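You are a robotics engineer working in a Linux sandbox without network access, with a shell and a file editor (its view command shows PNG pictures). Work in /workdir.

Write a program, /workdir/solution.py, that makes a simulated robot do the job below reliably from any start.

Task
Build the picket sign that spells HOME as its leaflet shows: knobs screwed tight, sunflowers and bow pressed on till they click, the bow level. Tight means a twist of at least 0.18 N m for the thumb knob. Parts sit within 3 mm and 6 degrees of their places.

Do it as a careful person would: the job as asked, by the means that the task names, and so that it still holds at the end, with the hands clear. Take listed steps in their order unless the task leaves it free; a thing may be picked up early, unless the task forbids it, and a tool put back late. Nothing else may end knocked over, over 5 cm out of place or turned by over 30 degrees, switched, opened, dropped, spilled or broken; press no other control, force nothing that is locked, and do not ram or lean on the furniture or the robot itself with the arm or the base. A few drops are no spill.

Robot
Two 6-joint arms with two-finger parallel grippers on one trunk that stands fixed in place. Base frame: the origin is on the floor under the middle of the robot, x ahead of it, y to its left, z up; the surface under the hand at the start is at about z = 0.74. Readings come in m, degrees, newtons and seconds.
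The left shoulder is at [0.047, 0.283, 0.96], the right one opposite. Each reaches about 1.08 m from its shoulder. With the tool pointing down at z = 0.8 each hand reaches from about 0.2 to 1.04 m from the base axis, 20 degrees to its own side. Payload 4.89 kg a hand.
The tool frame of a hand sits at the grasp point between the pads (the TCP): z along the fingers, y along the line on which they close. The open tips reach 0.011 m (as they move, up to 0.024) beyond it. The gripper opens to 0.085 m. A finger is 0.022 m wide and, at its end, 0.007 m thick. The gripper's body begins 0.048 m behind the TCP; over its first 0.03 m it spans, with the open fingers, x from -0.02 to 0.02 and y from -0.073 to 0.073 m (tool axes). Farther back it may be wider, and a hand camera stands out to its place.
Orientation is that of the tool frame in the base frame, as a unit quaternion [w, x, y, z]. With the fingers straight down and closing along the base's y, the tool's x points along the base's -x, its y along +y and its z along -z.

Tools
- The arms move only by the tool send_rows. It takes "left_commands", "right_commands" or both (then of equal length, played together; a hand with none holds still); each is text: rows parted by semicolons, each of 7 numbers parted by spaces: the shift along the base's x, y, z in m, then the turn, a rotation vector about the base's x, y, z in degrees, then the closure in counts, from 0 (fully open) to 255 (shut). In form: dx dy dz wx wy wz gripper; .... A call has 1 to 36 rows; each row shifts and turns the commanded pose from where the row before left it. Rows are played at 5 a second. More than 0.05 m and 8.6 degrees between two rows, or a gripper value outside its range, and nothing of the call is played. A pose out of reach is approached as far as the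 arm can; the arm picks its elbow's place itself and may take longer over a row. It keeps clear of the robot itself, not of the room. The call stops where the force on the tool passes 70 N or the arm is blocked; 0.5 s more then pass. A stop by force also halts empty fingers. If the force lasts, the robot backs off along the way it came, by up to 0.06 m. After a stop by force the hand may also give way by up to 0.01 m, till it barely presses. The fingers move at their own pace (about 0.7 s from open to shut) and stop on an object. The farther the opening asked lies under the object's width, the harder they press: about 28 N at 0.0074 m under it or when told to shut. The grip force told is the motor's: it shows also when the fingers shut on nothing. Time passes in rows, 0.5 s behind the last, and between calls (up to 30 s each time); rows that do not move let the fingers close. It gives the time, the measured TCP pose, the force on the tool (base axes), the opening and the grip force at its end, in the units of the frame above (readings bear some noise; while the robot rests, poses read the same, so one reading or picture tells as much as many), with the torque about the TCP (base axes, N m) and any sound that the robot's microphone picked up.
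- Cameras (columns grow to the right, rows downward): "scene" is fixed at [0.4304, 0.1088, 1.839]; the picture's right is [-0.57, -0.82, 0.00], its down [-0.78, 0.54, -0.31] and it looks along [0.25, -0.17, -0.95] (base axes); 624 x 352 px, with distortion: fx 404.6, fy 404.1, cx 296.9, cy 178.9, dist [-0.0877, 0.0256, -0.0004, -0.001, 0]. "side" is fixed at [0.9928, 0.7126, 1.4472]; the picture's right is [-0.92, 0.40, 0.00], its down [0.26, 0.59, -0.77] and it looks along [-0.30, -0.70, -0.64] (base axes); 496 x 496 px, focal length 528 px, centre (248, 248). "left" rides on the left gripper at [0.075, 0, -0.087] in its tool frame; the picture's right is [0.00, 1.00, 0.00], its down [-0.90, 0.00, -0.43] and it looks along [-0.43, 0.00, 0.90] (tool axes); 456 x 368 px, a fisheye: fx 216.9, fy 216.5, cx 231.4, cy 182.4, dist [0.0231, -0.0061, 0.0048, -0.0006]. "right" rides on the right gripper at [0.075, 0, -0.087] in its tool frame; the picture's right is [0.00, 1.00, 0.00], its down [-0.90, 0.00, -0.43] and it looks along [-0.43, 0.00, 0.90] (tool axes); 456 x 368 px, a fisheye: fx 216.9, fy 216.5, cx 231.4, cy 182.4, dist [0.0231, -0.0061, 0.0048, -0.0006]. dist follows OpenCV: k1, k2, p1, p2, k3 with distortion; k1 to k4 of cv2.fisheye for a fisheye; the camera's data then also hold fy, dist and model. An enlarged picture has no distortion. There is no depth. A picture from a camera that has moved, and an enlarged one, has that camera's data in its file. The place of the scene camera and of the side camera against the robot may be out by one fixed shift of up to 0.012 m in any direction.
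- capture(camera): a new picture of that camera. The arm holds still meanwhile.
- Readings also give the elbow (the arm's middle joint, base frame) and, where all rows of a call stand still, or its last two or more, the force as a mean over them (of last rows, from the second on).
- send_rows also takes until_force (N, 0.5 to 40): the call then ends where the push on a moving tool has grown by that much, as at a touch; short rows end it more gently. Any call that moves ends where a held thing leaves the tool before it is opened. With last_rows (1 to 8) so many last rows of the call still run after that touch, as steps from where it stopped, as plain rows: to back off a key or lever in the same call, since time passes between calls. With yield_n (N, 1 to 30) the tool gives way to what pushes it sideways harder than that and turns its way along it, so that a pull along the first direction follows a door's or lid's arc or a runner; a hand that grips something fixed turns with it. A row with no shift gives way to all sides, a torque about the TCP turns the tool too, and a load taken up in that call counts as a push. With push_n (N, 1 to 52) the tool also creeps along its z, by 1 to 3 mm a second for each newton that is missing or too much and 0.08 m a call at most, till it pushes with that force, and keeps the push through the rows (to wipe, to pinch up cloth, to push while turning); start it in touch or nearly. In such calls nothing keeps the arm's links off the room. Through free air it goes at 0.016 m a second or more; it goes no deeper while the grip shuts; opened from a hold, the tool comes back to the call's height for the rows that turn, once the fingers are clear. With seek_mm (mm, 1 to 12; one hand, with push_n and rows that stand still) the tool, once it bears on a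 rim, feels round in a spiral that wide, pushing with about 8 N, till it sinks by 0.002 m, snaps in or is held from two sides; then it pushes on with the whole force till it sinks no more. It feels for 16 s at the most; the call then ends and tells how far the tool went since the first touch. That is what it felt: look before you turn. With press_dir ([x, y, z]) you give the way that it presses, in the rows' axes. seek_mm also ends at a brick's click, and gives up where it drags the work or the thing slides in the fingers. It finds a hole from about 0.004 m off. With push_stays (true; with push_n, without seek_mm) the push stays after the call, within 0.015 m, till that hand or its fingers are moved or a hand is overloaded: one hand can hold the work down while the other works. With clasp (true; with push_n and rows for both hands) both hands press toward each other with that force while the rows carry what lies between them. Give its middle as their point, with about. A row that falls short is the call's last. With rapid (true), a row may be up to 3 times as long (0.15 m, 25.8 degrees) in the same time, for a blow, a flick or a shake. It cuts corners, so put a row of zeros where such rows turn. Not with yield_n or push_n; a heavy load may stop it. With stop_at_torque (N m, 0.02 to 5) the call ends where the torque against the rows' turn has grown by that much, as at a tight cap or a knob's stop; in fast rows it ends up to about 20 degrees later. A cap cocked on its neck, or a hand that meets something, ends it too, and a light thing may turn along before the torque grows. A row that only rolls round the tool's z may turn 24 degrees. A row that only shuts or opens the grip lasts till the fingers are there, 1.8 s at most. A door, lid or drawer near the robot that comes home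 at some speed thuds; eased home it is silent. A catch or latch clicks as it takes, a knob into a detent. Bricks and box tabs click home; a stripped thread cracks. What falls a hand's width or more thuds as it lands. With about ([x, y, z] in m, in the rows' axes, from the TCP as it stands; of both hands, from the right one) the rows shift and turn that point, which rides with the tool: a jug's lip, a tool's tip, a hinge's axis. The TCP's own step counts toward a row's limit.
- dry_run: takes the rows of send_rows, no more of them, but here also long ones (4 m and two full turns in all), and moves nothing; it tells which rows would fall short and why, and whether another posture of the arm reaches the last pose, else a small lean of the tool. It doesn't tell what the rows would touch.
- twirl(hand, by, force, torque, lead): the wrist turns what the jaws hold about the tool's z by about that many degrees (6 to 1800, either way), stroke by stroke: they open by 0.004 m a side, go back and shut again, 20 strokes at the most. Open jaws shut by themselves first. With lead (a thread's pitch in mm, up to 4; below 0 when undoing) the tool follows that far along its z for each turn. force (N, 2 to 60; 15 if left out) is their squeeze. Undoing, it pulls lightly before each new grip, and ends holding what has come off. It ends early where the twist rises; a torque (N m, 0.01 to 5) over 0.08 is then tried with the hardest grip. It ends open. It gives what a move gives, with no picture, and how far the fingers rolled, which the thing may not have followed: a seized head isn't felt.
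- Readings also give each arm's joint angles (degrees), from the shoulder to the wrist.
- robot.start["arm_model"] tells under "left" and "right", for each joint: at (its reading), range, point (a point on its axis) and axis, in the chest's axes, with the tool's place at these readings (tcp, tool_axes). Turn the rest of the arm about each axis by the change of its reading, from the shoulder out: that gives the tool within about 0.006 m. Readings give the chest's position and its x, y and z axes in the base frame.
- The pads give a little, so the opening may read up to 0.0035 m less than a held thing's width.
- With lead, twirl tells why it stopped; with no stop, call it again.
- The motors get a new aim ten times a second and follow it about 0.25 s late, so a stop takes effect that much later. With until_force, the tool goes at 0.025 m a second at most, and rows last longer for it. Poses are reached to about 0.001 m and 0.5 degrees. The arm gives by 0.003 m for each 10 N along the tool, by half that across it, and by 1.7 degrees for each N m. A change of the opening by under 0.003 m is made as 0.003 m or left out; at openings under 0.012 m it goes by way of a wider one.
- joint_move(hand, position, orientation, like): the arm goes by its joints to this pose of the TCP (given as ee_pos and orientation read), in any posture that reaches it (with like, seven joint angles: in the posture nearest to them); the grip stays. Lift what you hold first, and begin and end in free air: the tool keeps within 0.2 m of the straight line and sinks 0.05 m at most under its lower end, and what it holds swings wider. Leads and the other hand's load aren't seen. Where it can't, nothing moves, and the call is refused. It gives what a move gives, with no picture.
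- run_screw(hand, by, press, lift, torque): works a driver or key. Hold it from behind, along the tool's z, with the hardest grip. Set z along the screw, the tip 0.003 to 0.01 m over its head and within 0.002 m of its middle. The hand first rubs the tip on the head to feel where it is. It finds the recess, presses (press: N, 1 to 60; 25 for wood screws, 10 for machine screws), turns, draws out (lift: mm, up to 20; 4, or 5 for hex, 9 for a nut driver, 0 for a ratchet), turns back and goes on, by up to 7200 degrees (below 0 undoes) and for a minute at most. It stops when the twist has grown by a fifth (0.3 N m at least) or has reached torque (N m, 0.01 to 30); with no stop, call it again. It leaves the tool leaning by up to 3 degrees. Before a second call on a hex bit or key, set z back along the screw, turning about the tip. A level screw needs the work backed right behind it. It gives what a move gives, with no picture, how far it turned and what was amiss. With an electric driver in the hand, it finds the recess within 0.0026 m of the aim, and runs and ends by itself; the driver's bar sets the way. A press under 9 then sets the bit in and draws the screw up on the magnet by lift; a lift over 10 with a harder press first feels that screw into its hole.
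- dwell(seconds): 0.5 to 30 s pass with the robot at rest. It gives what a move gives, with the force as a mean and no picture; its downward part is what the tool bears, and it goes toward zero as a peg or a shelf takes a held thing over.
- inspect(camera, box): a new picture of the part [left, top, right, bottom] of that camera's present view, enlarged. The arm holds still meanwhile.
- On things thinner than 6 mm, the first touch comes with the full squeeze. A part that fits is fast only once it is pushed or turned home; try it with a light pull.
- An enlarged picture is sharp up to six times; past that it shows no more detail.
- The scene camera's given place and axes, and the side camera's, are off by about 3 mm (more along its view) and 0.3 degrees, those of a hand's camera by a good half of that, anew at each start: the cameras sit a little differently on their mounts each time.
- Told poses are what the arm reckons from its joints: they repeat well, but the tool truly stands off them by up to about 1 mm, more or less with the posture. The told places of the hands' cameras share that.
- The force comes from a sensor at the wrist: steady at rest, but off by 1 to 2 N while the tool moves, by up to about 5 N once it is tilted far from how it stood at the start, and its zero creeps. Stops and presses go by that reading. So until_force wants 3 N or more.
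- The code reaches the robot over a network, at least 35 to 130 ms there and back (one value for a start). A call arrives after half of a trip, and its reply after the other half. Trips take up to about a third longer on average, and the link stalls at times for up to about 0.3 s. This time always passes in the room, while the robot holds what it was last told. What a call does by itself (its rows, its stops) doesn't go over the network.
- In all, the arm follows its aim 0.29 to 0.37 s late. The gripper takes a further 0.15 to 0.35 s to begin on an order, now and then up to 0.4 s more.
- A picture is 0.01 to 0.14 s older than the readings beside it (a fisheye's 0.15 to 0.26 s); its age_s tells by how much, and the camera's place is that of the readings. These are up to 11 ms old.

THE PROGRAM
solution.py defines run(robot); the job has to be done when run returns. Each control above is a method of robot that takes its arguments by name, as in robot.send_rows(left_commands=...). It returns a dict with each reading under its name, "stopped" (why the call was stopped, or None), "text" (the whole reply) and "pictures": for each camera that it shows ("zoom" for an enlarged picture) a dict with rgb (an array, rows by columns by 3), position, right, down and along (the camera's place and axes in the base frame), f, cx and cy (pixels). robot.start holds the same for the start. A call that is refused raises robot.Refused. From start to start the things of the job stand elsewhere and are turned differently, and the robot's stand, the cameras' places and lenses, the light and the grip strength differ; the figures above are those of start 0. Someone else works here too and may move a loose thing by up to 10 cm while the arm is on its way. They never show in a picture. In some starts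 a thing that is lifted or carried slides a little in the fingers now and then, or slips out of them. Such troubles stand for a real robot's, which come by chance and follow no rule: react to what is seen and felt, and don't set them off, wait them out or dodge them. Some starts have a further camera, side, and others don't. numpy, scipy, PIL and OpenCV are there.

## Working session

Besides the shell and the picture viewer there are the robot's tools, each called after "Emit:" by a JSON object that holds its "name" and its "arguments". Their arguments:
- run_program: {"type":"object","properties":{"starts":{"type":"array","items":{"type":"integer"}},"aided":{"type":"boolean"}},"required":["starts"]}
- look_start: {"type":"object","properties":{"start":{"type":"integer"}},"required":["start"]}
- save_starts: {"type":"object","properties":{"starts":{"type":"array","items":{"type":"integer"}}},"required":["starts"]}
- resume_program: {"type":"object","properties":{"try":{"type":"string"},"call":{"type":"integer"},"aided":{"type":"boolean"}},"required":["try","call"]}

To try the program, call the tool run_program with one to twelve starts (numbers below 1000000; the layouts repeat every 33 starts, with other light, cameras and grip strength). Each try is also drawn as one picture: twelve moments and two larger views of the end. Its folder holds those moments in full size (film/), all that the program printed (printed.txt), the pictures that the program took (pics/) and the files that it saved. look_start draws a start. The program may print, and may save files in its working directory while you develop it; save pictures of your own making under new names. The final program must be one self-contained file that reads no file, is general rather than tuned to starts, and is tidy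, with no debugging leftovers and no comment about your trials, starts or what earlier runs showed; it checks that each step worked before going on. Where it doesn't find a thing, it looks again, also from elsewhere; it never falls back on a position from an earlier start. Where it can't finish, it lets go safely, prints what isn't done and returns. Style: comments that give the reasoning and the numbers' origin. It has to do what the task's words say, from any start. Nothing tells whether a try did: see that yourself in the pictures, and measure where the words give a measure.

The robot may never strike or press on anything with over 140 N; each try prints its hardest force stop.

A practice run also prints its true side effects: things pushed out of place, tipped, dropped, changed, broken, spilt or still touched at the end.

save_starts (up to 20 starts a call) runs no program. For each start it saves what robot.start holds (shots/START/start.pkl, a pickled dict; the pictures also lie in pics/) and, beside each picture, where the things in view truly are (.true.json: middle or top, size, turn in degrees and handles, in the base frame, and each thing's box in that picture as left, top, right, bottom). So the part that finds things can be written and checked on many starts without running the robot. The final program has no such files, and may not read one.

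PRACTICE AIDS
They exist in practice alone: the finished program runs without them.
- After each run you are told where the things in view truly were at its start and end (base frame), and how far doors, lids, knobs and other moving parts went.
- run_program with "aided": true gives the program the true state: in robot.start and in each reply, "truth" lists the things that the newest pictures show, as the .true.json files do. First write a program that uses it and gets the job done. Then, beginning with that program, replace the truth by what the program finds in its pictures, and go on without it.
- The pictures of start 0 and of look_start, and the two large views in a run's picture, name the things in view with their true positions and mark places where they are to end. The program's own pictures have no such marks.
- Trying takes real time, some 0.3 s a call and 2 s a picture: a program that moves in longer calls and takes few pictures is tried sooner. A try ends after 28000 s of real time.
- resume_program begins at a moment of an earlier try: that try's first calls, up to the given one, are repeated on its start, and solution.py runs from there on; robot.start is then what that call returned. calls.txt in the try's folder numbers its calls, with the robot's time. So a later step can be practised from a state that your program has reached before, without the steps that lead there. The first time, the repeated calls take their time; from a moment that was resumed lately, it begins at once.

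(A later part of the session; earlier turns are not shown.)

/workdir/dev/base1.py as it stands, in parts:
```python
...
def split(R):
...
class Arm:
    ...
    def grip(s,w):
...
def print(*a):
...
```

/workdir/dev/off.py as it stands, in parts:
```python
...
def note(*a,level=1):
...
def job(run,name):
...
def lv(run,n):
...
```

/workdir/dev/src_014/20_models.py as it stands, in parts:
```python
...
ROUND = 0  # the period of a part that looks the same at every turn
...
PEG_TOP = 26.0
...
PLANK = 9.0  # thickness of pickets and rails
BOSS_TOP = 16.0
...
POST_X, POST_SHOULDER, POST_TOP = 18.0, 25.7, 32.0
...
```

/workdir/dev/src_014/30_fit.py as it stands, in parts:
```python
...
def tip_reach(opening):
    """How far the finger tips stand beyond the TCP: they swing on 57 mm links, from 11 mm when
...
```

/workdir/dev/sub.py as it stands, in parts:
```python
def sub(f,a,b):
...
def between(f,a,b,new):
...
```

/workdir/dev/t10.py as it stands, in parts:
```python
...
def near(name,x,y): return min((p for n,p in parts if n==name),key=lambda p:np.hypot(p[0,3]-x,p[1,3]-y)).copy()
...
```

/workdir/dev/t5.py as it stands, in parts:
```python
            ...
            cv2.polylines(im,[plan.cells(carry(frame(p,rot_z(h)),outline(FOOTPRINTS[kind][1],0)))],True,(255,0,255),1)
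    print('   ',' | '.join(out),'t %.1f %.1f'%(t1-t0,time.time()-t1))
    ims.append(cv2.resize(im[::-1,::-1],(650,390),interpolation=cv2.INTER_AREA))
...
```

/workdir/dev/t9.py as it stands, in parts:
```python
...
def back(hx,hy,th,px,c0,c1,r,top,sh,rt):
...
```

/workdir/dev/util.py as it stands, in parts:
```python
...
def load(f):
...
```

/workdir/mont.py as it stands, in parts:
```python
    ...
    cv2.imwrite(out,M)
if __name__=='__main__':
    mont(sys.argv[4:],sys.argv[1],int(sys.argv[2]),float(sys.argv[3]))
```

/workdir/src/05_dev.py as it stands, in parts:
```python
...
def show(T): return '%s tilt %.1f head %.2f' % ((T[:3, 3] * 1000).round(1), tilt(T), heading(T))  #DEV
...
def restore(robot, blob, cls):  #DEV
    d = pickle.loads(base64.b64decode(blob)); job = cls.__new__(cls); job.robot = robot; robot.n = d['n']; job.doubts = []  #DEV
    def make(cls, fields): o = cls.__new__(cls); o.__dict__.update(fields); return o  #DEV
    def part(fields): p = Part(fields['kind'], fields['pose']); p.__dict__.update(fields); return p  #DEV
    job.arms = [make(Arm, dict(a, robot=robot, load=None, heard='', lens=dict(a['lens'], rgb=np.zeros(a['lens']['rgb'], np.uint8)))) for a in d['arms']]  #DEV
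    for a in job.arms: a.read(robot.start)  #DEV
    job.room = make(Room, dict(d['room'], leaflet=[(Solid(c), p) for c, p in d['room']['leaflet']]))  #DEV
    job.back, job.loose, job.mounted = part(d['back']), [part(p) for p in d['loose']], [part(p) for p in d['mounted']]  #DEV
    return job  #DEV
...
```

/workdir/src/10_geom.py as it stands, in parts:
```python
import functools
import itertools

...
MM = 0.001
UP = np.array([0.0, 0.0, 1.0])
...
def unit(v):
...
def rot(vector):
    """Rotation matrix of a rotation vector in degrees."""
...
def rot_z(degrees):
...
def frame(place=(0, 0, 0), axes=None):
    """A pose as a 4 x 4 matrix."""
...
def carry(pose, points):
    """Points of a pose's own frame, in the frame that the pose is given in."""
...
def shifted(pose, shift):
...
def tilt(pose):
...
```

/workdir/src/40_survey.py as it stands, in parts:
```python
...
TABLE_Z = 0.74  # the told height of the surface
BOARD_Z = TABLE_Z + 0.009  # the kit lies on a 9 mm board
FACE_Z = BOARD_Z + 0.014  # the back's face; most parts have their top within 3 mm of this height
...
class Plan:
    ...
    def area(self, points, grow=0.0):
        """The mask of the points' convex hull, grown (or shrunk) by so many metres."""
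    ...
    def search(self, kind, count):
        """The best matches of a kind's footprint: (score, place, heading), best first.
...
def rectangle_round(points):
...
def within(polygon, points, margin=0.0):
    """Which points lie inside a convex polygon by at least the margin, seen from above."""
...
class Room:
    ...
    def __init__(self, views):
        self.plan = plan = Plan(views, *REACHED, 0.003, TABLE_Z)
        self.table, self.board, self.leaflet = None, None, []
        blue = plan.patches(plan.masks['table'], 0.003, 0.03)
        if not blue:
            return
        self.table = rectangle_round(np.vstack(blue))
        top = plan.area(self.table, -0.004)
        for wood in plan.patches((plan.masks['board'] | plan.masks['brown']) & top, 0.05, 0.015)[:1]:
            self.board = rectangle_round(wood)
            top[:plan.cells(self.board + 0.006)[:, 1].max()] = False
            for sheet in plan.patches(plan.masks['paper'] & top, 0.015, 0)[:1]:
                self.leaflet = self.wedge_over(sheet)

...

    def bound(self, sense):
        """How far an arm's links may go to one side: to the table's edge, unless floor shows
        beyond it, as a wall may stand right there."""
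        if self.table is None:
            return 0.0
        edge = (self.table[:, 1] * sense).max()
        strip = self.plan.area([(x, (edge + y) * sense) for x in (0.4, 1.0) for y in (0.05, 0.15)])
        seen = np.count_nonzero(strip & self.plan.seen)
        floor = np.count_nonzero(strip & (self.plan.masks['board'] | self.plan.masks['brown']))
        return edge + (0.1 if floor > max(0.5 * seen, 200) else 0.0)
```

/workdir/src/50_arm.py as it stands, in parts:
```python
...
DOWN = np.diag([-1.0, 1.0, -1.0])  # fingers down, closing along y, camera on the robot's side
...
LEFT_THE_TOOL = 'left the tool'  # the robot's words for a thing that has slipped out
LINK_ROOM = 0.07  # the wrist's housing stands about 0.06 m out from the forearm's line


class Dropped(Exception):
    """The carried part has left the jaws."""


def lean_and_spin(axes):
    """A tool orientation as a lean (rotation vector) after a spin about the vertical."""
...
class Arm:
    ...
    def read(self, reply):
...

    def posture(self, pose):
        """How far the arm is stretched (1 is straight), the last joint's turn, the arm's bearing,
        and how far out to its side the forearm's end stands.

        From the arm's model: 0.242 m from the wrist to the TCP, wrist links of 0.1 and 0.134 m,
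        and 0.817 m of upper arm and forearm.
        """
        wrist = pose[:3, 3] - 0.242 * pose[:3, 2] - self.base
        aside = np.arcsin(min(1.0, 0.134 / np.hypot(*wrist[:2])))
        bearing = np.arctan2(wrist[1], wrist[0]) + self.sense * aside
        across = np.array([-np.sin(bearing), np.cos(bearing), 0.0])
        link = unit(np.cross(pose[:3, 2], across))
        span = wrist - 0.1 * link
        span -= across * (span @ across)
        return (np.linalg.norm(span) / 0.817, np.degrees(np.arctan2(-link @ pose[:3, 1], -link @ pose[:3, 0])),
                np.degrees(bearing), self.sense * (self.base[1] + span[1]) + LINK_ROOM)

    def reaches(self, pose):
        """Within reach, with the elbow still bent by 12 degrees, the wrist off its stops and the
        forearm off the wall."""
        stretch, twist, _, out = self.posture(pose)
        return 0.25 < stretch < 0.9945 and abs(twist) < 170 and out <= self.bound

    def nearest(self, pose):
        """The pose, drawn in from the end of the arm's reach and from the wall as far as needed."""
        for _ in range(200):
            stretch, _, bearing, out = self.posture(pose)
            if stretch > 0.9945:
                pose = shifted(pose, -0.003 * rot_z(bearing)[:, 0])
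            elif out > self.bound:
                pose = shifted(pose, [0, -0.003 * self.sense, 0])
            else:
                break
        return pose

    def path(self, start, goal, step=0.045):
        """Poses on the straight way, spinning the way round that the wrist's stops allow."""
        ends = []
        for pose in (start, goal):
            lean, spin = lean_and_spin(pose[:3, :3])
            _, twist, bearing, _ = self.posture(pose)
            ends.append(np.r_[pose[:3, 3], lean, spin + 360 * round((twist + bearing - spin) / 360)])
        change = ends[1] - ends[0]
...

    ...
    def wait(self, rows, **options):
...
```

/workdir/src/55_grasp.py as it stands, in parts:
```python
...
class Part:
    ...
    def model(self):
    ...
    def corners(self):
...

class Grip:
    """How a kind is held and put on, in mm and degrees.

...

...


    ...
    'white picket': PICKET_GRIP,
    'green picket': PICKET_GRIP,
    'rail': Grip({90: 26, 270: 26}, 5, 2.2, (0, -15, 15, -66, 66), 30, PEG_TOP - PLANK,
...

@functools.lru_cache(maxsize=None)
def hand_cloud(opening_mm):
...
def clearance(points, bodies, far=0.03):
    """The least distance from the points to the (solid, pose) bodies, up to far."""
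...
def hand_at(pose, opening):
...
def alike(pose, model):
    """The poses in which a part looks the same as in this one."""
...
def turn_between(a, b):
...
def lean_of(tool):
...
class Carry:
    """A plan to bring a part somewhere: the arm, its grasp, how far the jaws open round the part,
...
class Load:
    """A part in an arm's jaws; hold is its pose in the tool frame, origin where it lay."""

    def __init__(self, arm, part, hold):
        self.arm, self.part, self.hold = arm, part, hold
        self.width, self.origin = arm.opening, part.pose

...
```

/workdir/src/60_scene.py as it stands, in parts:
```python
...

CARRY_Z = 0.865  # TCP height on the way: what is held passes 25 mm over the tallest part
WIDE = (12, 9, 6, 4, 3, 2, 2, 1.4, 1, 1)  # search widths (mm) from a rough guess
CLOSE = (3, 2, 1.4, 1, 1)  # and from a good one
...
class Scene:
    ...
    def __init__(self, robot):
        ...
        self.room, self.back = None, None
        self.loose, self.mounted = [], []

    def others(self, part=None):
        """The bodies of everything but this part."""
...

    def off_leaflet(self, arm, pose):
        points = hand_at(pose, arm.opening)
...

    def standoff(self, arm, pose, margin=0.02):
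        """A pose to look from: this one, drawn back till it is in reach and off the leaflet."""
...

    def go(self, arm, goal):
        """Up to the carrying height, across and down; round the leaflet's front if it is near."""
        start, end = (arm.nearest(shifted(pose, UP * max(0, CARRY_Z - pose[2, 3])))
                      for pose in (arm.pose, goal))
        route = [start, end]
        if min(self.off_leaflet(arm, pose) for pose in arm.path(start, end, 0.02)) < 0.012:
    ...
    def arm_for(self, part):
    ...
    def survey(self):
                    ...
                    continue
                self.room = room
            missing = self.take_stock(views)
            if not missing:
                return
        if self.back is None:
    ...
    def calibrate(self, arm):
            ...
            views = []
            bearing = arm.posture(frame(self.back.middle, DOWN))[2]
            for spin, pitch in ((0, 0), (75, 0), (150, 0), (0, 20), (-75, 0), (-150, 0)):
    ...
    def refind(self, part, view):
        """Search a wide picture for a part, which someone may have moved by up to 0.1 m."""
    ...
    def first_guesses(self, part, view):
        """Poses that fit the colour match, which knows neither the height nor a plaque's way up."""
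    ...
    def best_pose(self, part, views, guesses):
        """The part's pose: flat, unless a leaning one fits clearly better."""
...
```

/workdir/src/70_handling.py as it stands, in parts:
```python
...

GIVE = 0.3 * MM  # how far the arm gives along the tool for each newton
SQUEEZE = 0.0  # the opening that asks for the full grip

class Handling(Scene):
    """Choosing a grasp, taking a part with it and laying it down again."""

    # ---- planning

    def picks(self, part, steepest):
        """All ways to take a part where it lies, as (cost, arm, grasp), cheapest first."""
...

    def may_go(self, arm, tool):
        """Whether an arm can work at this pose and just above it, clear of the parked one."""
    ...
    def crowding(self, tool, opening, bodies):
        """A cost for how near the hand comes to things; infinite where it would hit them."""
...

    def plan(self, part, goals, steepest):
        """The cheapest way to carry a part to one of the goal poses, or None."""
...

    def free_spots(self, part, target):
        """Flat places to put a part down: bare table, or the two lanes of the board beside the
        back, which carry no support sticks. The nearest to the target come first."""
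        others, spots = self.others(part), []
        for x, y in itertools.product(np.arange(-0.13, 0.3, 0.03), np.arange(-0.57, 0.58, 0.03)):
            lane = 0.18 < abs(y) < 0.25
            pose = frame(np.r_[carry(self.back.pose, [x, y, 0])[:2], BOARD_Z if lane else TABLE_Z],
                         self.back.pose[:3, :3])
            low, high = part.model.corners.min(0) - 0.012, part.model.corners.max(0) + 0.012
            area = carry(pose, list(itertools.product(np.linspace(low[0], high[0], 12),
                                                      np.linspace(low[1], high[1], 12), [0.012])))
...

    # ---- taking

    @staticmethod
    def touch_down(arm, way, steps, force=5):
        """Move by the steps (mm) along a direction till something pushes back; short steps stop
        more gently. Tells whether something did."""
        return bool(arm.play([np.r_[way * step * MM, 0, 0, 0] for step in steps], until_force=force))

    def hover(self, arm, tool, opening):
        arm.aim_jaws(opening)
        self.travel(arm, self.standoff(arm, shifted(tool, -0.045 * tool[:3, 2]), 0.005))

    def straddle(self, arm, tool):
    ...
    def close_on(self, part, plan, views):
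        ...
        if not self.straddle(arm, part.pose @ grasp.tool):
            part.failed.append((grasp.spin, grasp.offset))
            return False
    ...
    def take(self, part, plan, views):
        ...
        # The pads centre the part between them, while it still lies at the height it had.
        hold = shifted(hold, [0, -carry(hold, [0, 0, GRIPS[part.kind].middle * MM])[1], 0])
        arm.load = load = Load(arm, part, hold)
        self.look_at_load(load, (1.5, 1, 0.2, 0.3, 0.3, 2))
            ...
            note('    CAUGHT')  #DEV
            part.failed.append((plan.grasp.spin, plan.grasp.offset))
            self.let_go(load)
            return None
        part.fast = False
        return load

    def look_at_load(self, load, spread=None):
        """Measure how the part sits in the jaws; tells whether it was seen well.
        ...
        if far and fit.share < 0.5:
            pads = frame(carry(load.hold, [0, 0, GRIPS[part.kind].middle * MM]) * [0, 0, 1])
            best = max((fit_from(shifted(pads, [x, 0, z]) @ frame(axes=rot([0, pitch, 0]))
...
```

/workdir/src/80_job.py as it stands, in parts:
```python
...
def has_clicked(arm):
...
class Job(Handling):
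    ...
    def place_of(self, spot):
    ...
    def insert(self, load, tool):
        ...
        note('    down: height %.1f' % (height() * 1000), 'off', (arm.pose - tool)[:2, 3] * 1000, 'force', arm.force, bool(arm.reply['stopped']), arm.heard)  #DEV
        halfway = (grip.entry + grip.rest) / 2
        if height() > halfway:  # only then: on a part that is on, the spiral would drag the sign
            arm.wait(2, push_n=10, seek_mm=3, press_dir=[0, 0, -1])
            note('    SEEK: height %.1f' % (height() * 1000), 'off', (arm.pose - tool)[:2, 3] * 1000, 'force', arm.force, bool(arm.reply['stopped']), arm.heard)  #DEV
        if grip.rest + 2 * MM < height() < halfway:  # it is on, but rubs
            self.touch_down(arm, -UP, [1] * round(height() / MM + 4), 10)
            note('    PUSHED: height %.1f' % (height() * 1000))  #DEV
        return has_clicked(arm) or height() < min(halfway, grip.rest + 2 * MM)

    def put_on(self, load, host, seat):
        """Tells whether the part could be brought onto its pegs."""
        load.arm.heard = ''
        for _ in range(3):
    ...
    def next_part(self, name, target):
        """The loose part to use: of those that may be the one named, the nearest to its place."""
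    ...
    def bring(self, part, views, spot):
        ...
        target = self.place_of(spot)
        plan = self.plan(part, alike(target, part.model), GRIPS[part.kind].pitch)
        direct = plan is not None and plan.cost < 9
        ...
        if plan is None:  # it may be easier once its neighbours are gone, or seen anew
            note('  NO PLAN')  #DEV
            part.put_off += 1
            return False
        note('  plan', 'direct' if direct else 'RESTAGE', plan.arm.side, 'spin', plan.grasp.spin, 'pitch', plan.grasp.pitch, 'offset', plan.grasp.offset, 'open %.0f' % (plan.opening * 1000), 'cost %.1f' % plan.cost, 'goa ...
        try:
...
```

View /workdir/m.png

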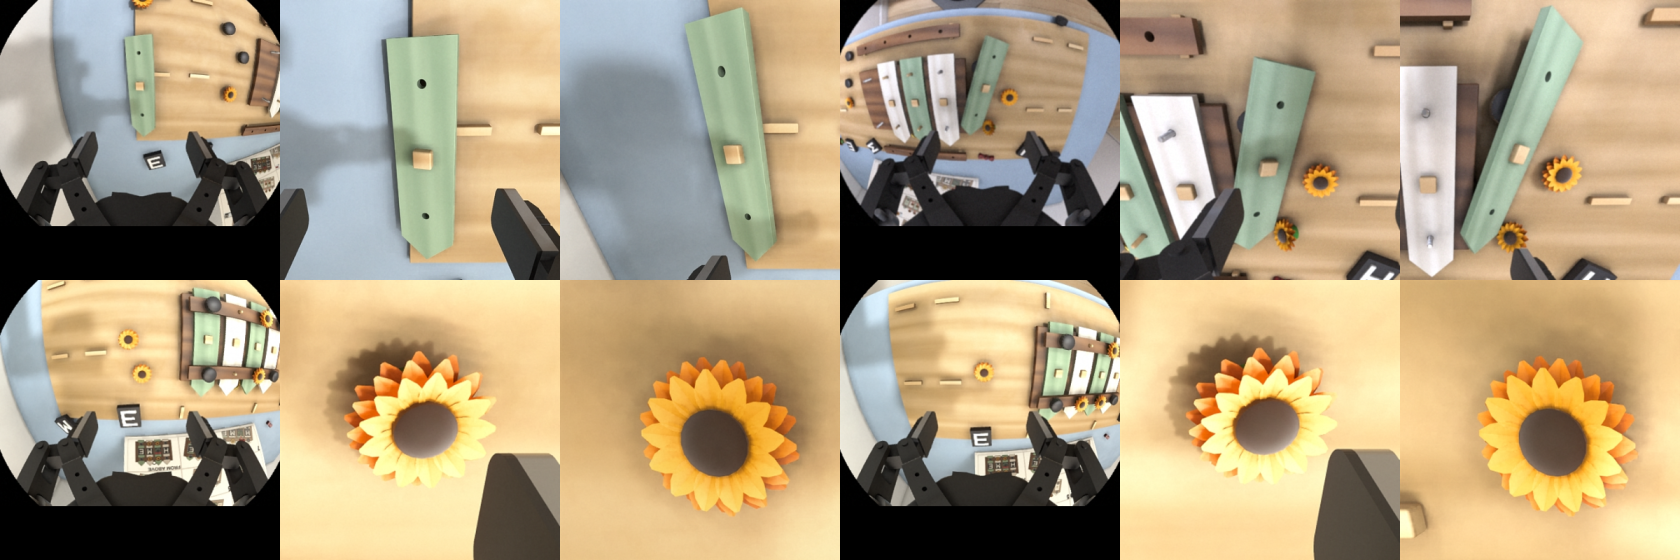

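```bash
cd /workdir && cat > /tmp/e3.py <<'EOF'
exec(open('/workdir/dev/sub.py').read())
sub('10_geom.py','import functools\n','import collections\nimport functools\n')
# ---- room
sub('40_survey.py','''        self.table = rectangle_round(np.vstack(blue))
''','''        self.blue = np.vstack(blue)
        self.table = rectangle_round(self.blue)
''')
sub('40_survey.py',"edge = (self.table[:, 1] * sense).max()","edge = (self.blue[:, 1] * sense).max() - 0.003")
sub('40_survey.py','''    def bound(self, sense):''','''    def ground(self, points):
        """The height of the board or the table under points; the board's rim is a little vague."""
        return np.where(within(self.board, points, 0.004), BOARD_Z, TABLE_Z)

    def bound(self, sense):''')
sub('60_scene.py','''                self.room = room
''','''                self.room = room
                for arm in self.arms:
                    arm.bound = room.bound(arm.sense)
''')
# ---- arm
between('50_arm.py','''    def posture(self, pose):''','''    def path(self, start''','''    def posture(self, pose):
        """The arm's shape with the tool at a pose.

        From the arm's model: 0.242 m from the wrist to the TCP, wrist links of 0.1 and 0.134 m,
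        and 0.817 m of upper arm and forearm.
        """
        wrist = pose[:3, 3] - 0.242 * pose[:3, 2] - self.base
        aside = np.arcsin(min(1.0, 0.134 / np.hypot(*wrist[:2])))
        bearing = np.arctan2(wrist[1], wrist[0]) + self.sense * aside
        across = np.array([-np.sin(bearing), np.cos(bearing), 0.0])
        link = unit(np.cross(pose[:3, 2], across))
        span = wrist - 0.1 * link
        span -= across * (span @ across)
        return Posture(stretch=np.linalg.norm(span) / 0.817, bearing=np.degrees(bearing),
                       twist=np.degrees(np.arctan2(-link @ pose[:3, 1], -link @ pose[:3, 0])),
                       out=self.sense * (self.base + span)[1] + LINK_ROOM,
                       low=(self.base + span)[2] - LINK_ROOM)

    def reaches(self, pose):
        """Within reach, with the wrist off its stops and the forearm off the wall and the kit."""
        arm = self.posture(pose)
        return (0.25 < arm.stretch < STRAIGHT and abs(arm.twist) < 170 and arm.out <= self.bound
                and arm.low > TABLE_Z + 0.07)

    def nearest(self, pose):
        """The pose, drawn in from the end of the arm's reach and from the wall as far as needed."""
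        for _ in range(200):
            arm = self.posture(pose)
            if arm.stretch > STRAIGHT:
                pose = shifted(pose, -0.003 * rot_z(arm.bearing)[:, 0])
            elif arm.out > self.bound:
                pose = shifted(pose, [0, -0.003 * self.sense, 0])
            else:
                break
        return pose

''')
sub('50_arm.py','''            _, twist, bearing, _ = self.posture(pose)
            ends.append(np.r_[pose[:3, 3], lean, spin + 360 * round((twist + bearing - spin) / 360)])''','''            arm = self.posture(pose)
            spin += 360 * round((arm.twist + arm.bearing - spin) / 360)
            ends.append(np.r_[pose[:3, 3], lean, spin])''')
sub('50_arm.py','''LINK_ROOM = 0.07  # the wrist's housing stands about 0.06 m out from the forearm's line
''','''LINK_ROOM = 0.07  # the wrist's housing stands about 0.06 m out from the forearm's line
STRAIGHT = 0.9945  # the arm's stretch with the elbow still bent by 12 degrees

# stretch: 1 for a straight arm; bearing: the first joint's turn; twist: the last one's; out and
# low: how far to its side and how far down the forearm's end reaches.
Posture = collections.namedtuple('Posture', 'stretch bearing twist out low')
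''')
sub('60_scene.py',"arm.posture(frame(self.back.middle, DOWN))[2]","arm.posture(frame(self.back.middle, DOWN)).bearing")
# ---- grasps
between('55_grasp.py','class Grip:','@functools.lru_cache','''# A pair of faces to take a part by, in mm and degrees. spins: the turns of the jaws that meet them
# (0 closes along the part's y); middle, tips: the heights of the faces' middle and of the finger
# tips; offsets: how far along the faces the grip may lie from the part's middle; pitch: how far the
# tool may lean about its closing line and still mount the part (None: only for moving it).
Faces = collections.namedtuple('Faces', 'spins width middle tips offsets pitch cost')


class Grip:
    """How a kind is held and put on, in mm.

    entry: how far over its place the part first meets what it goes onto.
    rest: how far over its place it stops under a light push, once it is on.
    aside: the shift in the tool's x and y that uncovers that place for the hand's camera.
    """

    def __init__(self, faces, entry, rest=0, aside=(0, 0)):
        self.faces = faces
        self.entry, self.rest, self.aside = entry * MM, rest * MM, np.array(aside) * MM


ALONG_Y, ALONG_X, EVERY_WAY = (0, 180), (90, 270), range(0, 360, 30)
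STUB = PEG_TOP - 2 * PLANK  # what stands out of the rails
# A picket's boss offers less hold than its edges, but is free however the picket has fallen.
PICKET_GRIP = Grip([Faces(ALONG_Y, 52, 5, 2.2, (0, -20, 20, -40, 40), 20, 0),
                    Faces(ALONG_Y, 15.6, 12.8, 10, (0,), 0, 2.5),
                    Faces(ALONG_X, 15.6, 12.8, 10, (0,), None, 2.5)], PEG_TOP, aside=(0, 55))
GRIPS = {
    'white picket': PICKET_GRIP,
    'green picket': PICKET_GRIP,
    'rail': Grip([Faces(ALONG_X, 26, 5, 2.2, (0, -15, 15, -66, 66), 30, 0)], PEG_TOP - PLANK,
                 aside=(0, 40)),
    'knob': Grip([Faces(EVERY_WAY, 27.2, 10.5, 4, (0,), 0, 0)], STUB, rest=6),
    'sunflower': Grip([Faces(EVERY_WAY, 37, 15, 7, (0,), 10, 0)], STUB, rest=1.6),
    'plaque': Grip([Faces(ALONG_Y, 50, 10, 6, (0, -10, 10), 20, 0),
                    Faces(ALONG_X, 56, 10, 6, (0, -10, 10), 20, 0.5)], BOSS_TOP - PLANK,
                   aside=(-40, 0)),
    'bow': Grip([Faces(ALONG_Y, 46, 6, 2.2, (0,), 10, 0), Faces(ALONG_X, 11.4, 6, 2.2, (0,), 10, 0.5)],
                POST_TOP - POST_SHOULDER),
}
TUMBLING = ('knob', 'sunflower', 'bow')  # small enough to be found lying any way up


class Grasp:
    """One way to hold a part. In the part's frame, tool is the tool's pose and centre the place
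    between the pads; lift draws the fingers back from what the part lies on."""

    def __init__(self, faces, spin, pitch, offset, lift):
        self.name = spin, faces.width, offset
        self.spin, self.pitch, self.width = spin, pitch, faces.width * MM
        self.centre = rot_z(spin) @ [offset * MM, 0, faces.middle * MM]
        self.cost = faces.cost + abs(offset) / 30 + np.linalg.norm(lift) / (2 * MM)
        axes = rot_z(spin) @ rot([0, pitch, 0]) @ DOWN
        depth, lean = (faces.middle - faces.tips) * MM, np.radians(abs(pitch))
        if abs(pitch) <= 30:  # a leaning pad's corner mustn't come much lower than upright tips do
            lift = lift + UP * max(0.0, 9 * MM * np.sin(lean) - depth * (1 - np.cos(lean)))
        self.tool = frame(self.centre + lift - axes[:, 2] * (tip_reach(self.width) - depth), axes)
        self.firm = depth + lift @ axes[:, 2] > -1 * MM  # the tips still come to the faces' middle


''')
sub('55_grasp.py','''    def __init__(self, arm, part, hold):
        self.arm, self.part, self.hold = arm, part, hold''','''    def __init__(self, arm, part, grasp, hold):
        self.arm, self.part, self.grasp, self.hold = arm, part, grasp, hold''')
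between('70_handling.py','    def picks(self','    def may_go(self','''    def picks(self, part, mounting):
        """All ways to take a part where it lies, as (cost, arm, grasp), cheapest first."""
        leaning = tilt(part.pose) > 3
        if part.model.period == ROUND:  # turn its frame so that spin 0 closes along a level line
            axis = part.pose[:3, 2]
            level = unit(np.cross(UP, axis * [1, 1, 0] if 1 < tilt(part.pose) < 179 else [1, 0, 0]))
            across = unit(np.cross(level, axis))
            part.pose = frame(part.pose[:3, 3], np.c_[across, np.cross(axis, across), axis])
        found = []
        for faces in GRIPS[part.kind].faces:
            if mounting:
                pitches = [] if faces.pitch is None else range(-faces.pitch, faces.pitch + 1, 5)
            else:
                pitches = range(-180, 180, 10) if part.kind in TUMBLING else range(-30, 31, 10)
            for spin, pitch, offset, lift in itertools.product(faces.spins, pitches, faces.offsets,
                                                               (0, 2, 4) if leaning else (0,)):
                grasp = Grasp(faces, spin, pitch, offset, part.pose[2, :3] * lift * MM)
                tool = part.pose @ grasp.tool
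                if not grasp.firm or lean_of(tool) > 50:
                    continue
                cost = (grasp.cost + lean_cost(tool) + abs(lean_and_spin(tool[:3, :3])[1]) / 400
                        + 3 * part.failed.count(grasp.name))
                found += [(cost + (arm is not self.arm_for(part)), arm, grasp)
                          for arm in self.arms if self.may_go(arm, tool)]
        return sorted(found, key=lambda pick: pick[0])

''')
between('70_handling.py','    def plan(self, part','    def free_spots(self','''    def plan(self, part, picks, goals):
        """The cheapest way to carry a part, or None; goals(grasp) gives (cost, pose) to end in."""
        best, others = Carry(None, None, None, None, np.inf), self.others(part)
        for cost, arm, grasp in picks:
            if cost >= best.cost:
                break
            tool = part.pose @ grasp.tool
            # Wide jaws forgive more; narrow ones fit between neighbours.
            crowded, opening = min(
                (self.crowding(tool, opening, others) + extra, opening) for extra, opening in
                ((0, grasp.width + 0.016), (1, grasp.width + 0.008)))
            if cost + crowded >= best.cost:
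                continue
            ends = [(cost + crowded + extra + lean_cost(goal @ grasp.tool)
                     + turn_between(goal @ grasp.tool, tool) / 400, goal) for extra, goal in goals(grasp)]
            for total, goal in sorted(ends, key=lambda end: end[0]):
                if total < best.cost and self.may_go(arm, goal @ grasp.tool):
                    total += self.crowding(goal @ grasp.tool, grasp.width + 0.004, others)
                    if total < best.cost:
                        best = Carry(arm, grasp, opening, goal, total)
        return best

    def plan_mounting(self, part, target):
        goals = [(0, goal) for goal in alike(target, part.model)]
        return self.plan(part, self.picks(part, True), lambda grasp: goals)

''')
sub('70_handling.py','''        others, spots = self.others(part), []
        for x, y in''','''        others, spots = self.others(part), []
        low, high = part.model.corners.min(0) - 0.012, part.model.corners.max(0) + 0.012
        patch = list(itertools.product(np.linspace(low[0], high[0], 16),
                                       np.linspace(low[1], high[1], 16), [0.006]))
        for x, y in''')
between('70_handling.py','''            low, high = part.model.corners.min(0) - 0.012, part.model.corners.max(0) + 0.012
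            area''','''    # ---- taking
''','''            area = carry(pose, patch)
            on_board = within(self.room.board, area)
            if ((on_board.all() and np.ptp(area[:, 1]) < 0.09 if lane else not on_board.any())
                    and within(self.room.table, area, 0.02).all()):
                spots.append(pose)
        spots += [pose for model, pose in self.vacated if model is part.model]
        spots = [pose for pose in spots
                 if clearance(carry(pose, patch), others + self.room.leaflet) > 0.008]
        return sorted(spots, key=lambda pose: np.linalg.norm((pose - target)[:2, 3]))

    @staticmethod
    def lay_downs(part, grasp, spot):
        """Poses in which to let a part go on a spot, with their costs. The hand can't lean more
        than 45 degrees, but a small part rights itself from 20, and one that is upside down gains
        by being laid on its side."""
        found, spun = [], rot_z(grasp.spin)
        turns = range(0, 360, 30 if part.kind in TUMBLING else 180)
        for left in {grasp.pitch - np.clip(grasp.pitch, -lean, lean) for lean in (25, 35, 45)}:
            if left and (part.kind not in TUMBLING or 20 < abs(left) > tilt(part.pose) - 50):
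                continue
            tipped = frame(axes=spun @ rot([0, -left, 0]) @ spun.T)
            lowest = min(carry(tipped, part.model.corners)[:, 2].min(),
                         hand_at(tipped @ grasp.tool, grasp.width)[:, 2].min() - 1.5 * MM)
            cost = abs(left) / 12 + 8 * (abs(left) > 20)
            found += [(cost, shifted(spot @ frame(axes=rot_z(turn)) @ tipped, -lowest * UP))
                      for turn in turns]
        return found

    def plan_restaging(self, part, target):
        """A way to lay a part down somewhere from where it can be mounted."""
        picks, plans = self.picks(part, False), [Carry(None, None, None, None, np.inf)]
        lying, tried = part.pose, []
        for spot in self.free_spots(part, target):
            if any(np.linalg.norm((spot - other)[:2, 3]) < 0.05 for other in tried):
                continue
            part.pose = spot
            onward = self.plan_mounting(part, target).cost
            part.pose = lying
            if onward < 5:
                tried.append(spot)
                plans.append(self.plan(part, picks, functools.partial(self.lay_downs, part, spot=spot)))
                plans[-1].cost += onward
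            if plans[-1].cost < 6 or len(tried) > 7:
                break
        return min(plans, key=lambda plan: plan.cost)

''')
sub('70_handling.py','''GIVE = 0.3 * MM''','''GIVE = 0.3 * MM''')
sub('70_handling.py','''class Handling(Scene):
    """Choosing a grasp, taking a part with it and laying it down again."""
''','''def lean_cost(tool):
    return lean_of(tool) / 30 + (lean_of(tool) / 28) ** 2


class Handling(Scene):
    """Choosing a grasp, taking a part with it and laying it down again."""
''')
t=open('/workdir/src/70_handling.py').read()
t=t.replace("part.failed.append((grasp.spin, grasp.offset))","part.failed.append(grasp.name)").replace("part.failed.append((plan.grasp.spin, plan.grasp.offset))","part.failed.append(plan.grasp.name)")
open('/workdir/src/70_handling.py','w').write(t)
sub('70_handling.py','''        hold = shifted(hold, [0, -carry(hold, [0, 0, GRIPS[part.kind].middle * MM])[1], 0])
        arm.load = load = Load(arm, part, hold)''','''        hold = shifted(hold, [0, -carry(hold, plan.grasp.centre)[1], 0])
        arm.load = load = Load(arm, part, plan.grasp, hold)''')
sub('70_handling.py',"pads = frame(carry(load.hold, [0, 0, GRIPS[part.kind].middle * MM]) * [0, 0, 1])","pads = frame(carry(load.hold, load.grasp.centre))")
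sub('70_handling.py','''        part.fast = False
        return load''','''        part.fast = False
        if tilt(load.origin) < 1 and load.origin[2, 3] < FACE_Z - 0.004:
            self.vacated.append((part.model, load.origin))
        return load''')
sub('60_scene.py','''        self.loose, self.mounted = [], []
''','''        self.loose, self.mounted = [], []
        self.vacated = []  # (model, pose) of the places where a part has lain flat
''')
sub('05_dev.py',"job.doubts = []","job.vacated = []")
# ---- carrying height
between('60_scene.py','    def off_leaflet(self','    def standoff(self','''    @staticmethod
    def extent(arm, pose):
        """Points on the hand and on what it holds, with the tool at a pose."""
        held = [carry(pose @ arm.load.hold, arm.load.part.model.corners)] if arm.load else []
        return np.vstack([hand_at(pose, arm.opening)] + held)

    def off_leaflet(self, arm, pose):
        return clearance(self.extent(arm, pose), self.room.leaflet if self.room else [])

''')
between('60_scene.py','''        """Up to the carrying height, across''','''        route = [start, end]''','''        """Up, across and down; round the leaflet's front if it is near.

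        A part is carried low and slowly, 25 mm over the tallest thing, so that a fall does little.
        """
        held = arm.load and arm.load.part
        tallest = max([FACE_Z + PEG_TOP * MM] + [part.corners[:, 2].max()
                                                 for part in self.loose + self.mounted if part is not held])
        hanging = max(pose[2, 3] - self.extent(arm, pose)[:, 2].min()
                      for pose in arm.path(arm.pose, goal, 1)[::3] + [goal])
        height = tallest + hanging + (0.025 if held else 0.04)
        start, end = (arm.nearest(shifted(pose, UP * max(0, height - pose[2, 3])))
                      for pose in (arm.pose, goal))
''')
sub('60_scene.py','''CARRY_Z = 0.865  # TCP height on the way: what is held passes 25 mm over the tallest part
''','')
# ---- job
between('80_job.py','''        plan = self.plan(part, alike(target''','''            note('  NO PLAN')''','''        plan = self.plan_mounting(part, target)
        direct = plan.cost < 9
        if not direct:
            other = self.plan_restaging(part, target)
            plan, direct = (other, False) if other.cost < np.inf else (plan, True)
        if plan.cost == np.inf:  # it may be easier once its neighbours are gone, or seen anew
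''')
sub('80_job.py',"'spin', plan.grasp.spin, 'pitch', plan.grasp.pitch, 'offset', plan.grasp.offset,","plan.grasp.name, 'pitch', plan.grasp.pitch,")
between('80_job.py','''        halfway = (grip.entry''','''    def put_on(self''','''        halfway = (grip.entry + grip.rest) / 2
        home = min(halfway, grip.rest + 2 * MM)
        if home < height() < grip.entry + MM:  # on a chamfer, or it rubs: a firmer push will do
            self.touch_down(arm, -UP, [1] * round((height() - grip.rest) / MM + 6), 9)
            note('    PUSHED: height %.1f' % (height() * 1000), 'off', (arm.pose - tool)[:2, 3] * 1000, arm.heard)  #DEV
        if height() > halfway:  # only then: on a part that is on, the spiral would drag the sign
            arm.wait(2, push_n=10, seek_mm=3, press_dir=[0, 0, -1])
            note('    SEEK: height %.1f' % (height() * 1000), 'off', (arm.pose - tool)[:2, 3] * 1000, 'force', arm.force, bool(arm.reply['stopped']), arm.heard)  #DEV
        strayed = np.linalg.norm((arm.pose - tool)[:2, 3]) > 6 * MM  # it has slid off sideways
        return has_clicked(arm) or height() < home and not strayed

''')
EOF
python3 /tmp/e3.py && python3 build.py && python3 dev/undef.py && cat > /tmp/v.py <<'EOF'
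exec(open('/workdir/dev/off.py').read())
import re
def redo(run,step,kind,spot,k=0):
    t=open('/workdir/runs/%s/log.txt'%run).read(); t=t[t.index('STEP %d '%step):]
    l=[l for l in t.split('\n') if 'located' in l][k]; n=int(re.search(r'views (\d+)',l).group(1))
    j=job(run,'%02d'%step); views=[lv(run,n+i) for i in range(3)]
    for a in j.arms: a.bound=min(a.bound,j.room.table[:,1].max()+.1 if a.sense>0 else -j.room.table[:,1].min()-.003)
    p=j.next_part(kind,j.place_of(spot))
    j.refind(p,views[0]); p.pose=j.best_pose(p,views,j.first_guesses(p,views[0])).pose
    return j,p,views
def tell(pl,p): print('   ',pl.cost if pl.arm is None else (pl.arm.side,pl.grasp.name,pl.grasp.pitch,'open',pl.opening,'cost %.1f'%pl.cost,'leans %.0f %.0f'%(lean_of(p.pose@pl.grasp.tool),lean_of(pl.goal@pl.grasp.tool)),show(pl.goal)))
if __name__=='__main__':
  for a in (('015_start1',3,'green picket',(0,-99,0)),('015_start13',3,'green picket',(0,-99,0)),('015_start8',7,'knob',(-62,99,18)),('015_start18',9,'knob',(-62,-99,18)),('015_start8',4,'rail',(62,0,9)),('015_start4',18,'bow',(18,33,34.7))):
    j,p,views=redo(*a); print(a,show(p.pose))
    for turn in ((0,) if p.kind!='bow' else (0,90,-90,180)):
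        if turn:
            mid=p.middle; p.pose=frame(mid,rot_z(169)@rot([0,turn,0]))@frame(-p.model.middle); p.pose[2,3]+=0.74-p.corners[:,2].min()
        t=time.time(); tell(j.plan_mounting(p,j.place_of(a[3])),p); t1=time.time(); tell(j.plan_restaging(p,j.place_of(a[3])),p); print('    t %.1f %.1f'%(t1-t,time.time()-t1))
EOF
cp /tmp/v.py dev/redo.py; python3 /tmp/v.py | grep -v -E "refind|flat"
```

```text
2115 lines
attr? bearing
attr? out
attr? stretch
attr? twist
unused __getattr__
unused os
unused run
('015_start1', 3, 'green picket', (0, -99, 0)) [ 680.94 -394.98  753.65] tilt 19.09 head 3.48
    inf
    inf
    t 0.0 3.7
('015_start13', 3, 'green picket', (0, -99, 0)) [607.71 162.46 763.51] tilt 32.42 head -16.02
    ('left', (0, 52, -40), 0, 'open', 0.068, 'cost 6.0', 'leans 32 0', '[ 636.4 -114.1  763. ] tilt 0.00 head -0.26')
    ('left', (90, 15.6, 0), -20, 'open', 0.0316, 'cost 6.2', 'leans 12 20', '[628.98 464.94 740.  ] tilt 0.00 head -0.26')
    t 0.5 3.6
('015_start8', 7, 'knob', (-62, 99, 18)) [612.43 177.46 747.43] tilt 49.07 head 10.01
    inf
    ('left', (180, 27.2, 0), 30, 'open', 0.0432, 'cost 3.4', 'leans 19 25', '[716.81 115.2  749.78] tilt 5.00 head -149.64')
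    t 0.0 0.7
('015_start18', 9, 'knob', (-62, -99, 18)) [ 696.96 -555.11  743.15] tilt 16.97 head 4.56
    inf
    ('right', (150, 27.2, 0), 10, 'open', 0.0432, 'cost 1.1', 'leans 10 10', '[ 636.11 -323.35  749.  ] tilt 0.00 head -120.03')
    t 0.0 0.4
('015_start8', 4, 'rail', (62, 0, 9)) [950.08 -64.46 756.89] tilt 0.25 head -0.02
    ('right', (90, 26, 0), -30, 'open', 0.042, 'cost 7.2', 'leans 30 30', '[849.16 -65.21 772.  ] tilt 0.00 head 0.19')
    inf
    t 0.1 0.3
('015_start4', 18, 'bow', (18, 33, 34.7)) [890.25 265.55 741.38] tilt 0.08 head 169.36
    inf
    inf
    t 0.1 0.9
    inf
    inf
    t 0.0 0.8
    inf
    ('left', (180, 46, 0), -80, 'open', 0.062, 'cost 17.5', 'leans 10 45', '[705.56 247.42 754.9 ] tilt 35.00 head 149.65')
    t 0.0 0.9
    inf
    ('left', (180, 46, 0), -170, 'open', 0.062, 'cost 25.8', 'leans 10 45', '[705.56 247.42 762.11] tilt 125.00 head -30.35')
    t 0.0 2.0
```

```bash
cd /workdir; ls; wc -l src/*.py; ls dev; ls runs | tail -30
```

```text
build.py
dev
m.png
m2.png
mont.py
pics
runs
shots
show_truth.py
solution.py
src
start0
    33 src/05_dev.py
   125 src/10_geom.py
   106 src/20_models.py
   256 src/30_fit.py
   251 src/40_survey.py
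   173 src/50_arm.py
   163 src/55_grasp.py
   355 src/60_scene.py
   294 src/70_handling.py
   359 src/80_job.py
  2115 total
C0.pkl
ba.py
base0.py
base1.py
ev.sh
lg.sh
mounts11.pkl
off.py
redo.py
src_014
sub.py
t1.py
t10.py
t11.py
t2.py
t3.py
t4.py
t5.py
t6.py
t7.py
t8.py
t9.py
undef.py
util.py
vis.py
x_a.py
x_look.py
x_survey.py
007_start11
007_start14
007_start18
007_start4
007_start5
007_start6
007_start7
008_start1
008_start4
008_start6
008_start8
009_start10
010_start10
011_start10
012_start10
013_start0
013_start10
013_start2
014_start0
014_start10
014_start2
014_start3
015_start1
015_start10
015_start13
015_start15
015_start18
015_start4
015_start6
015_start8
```

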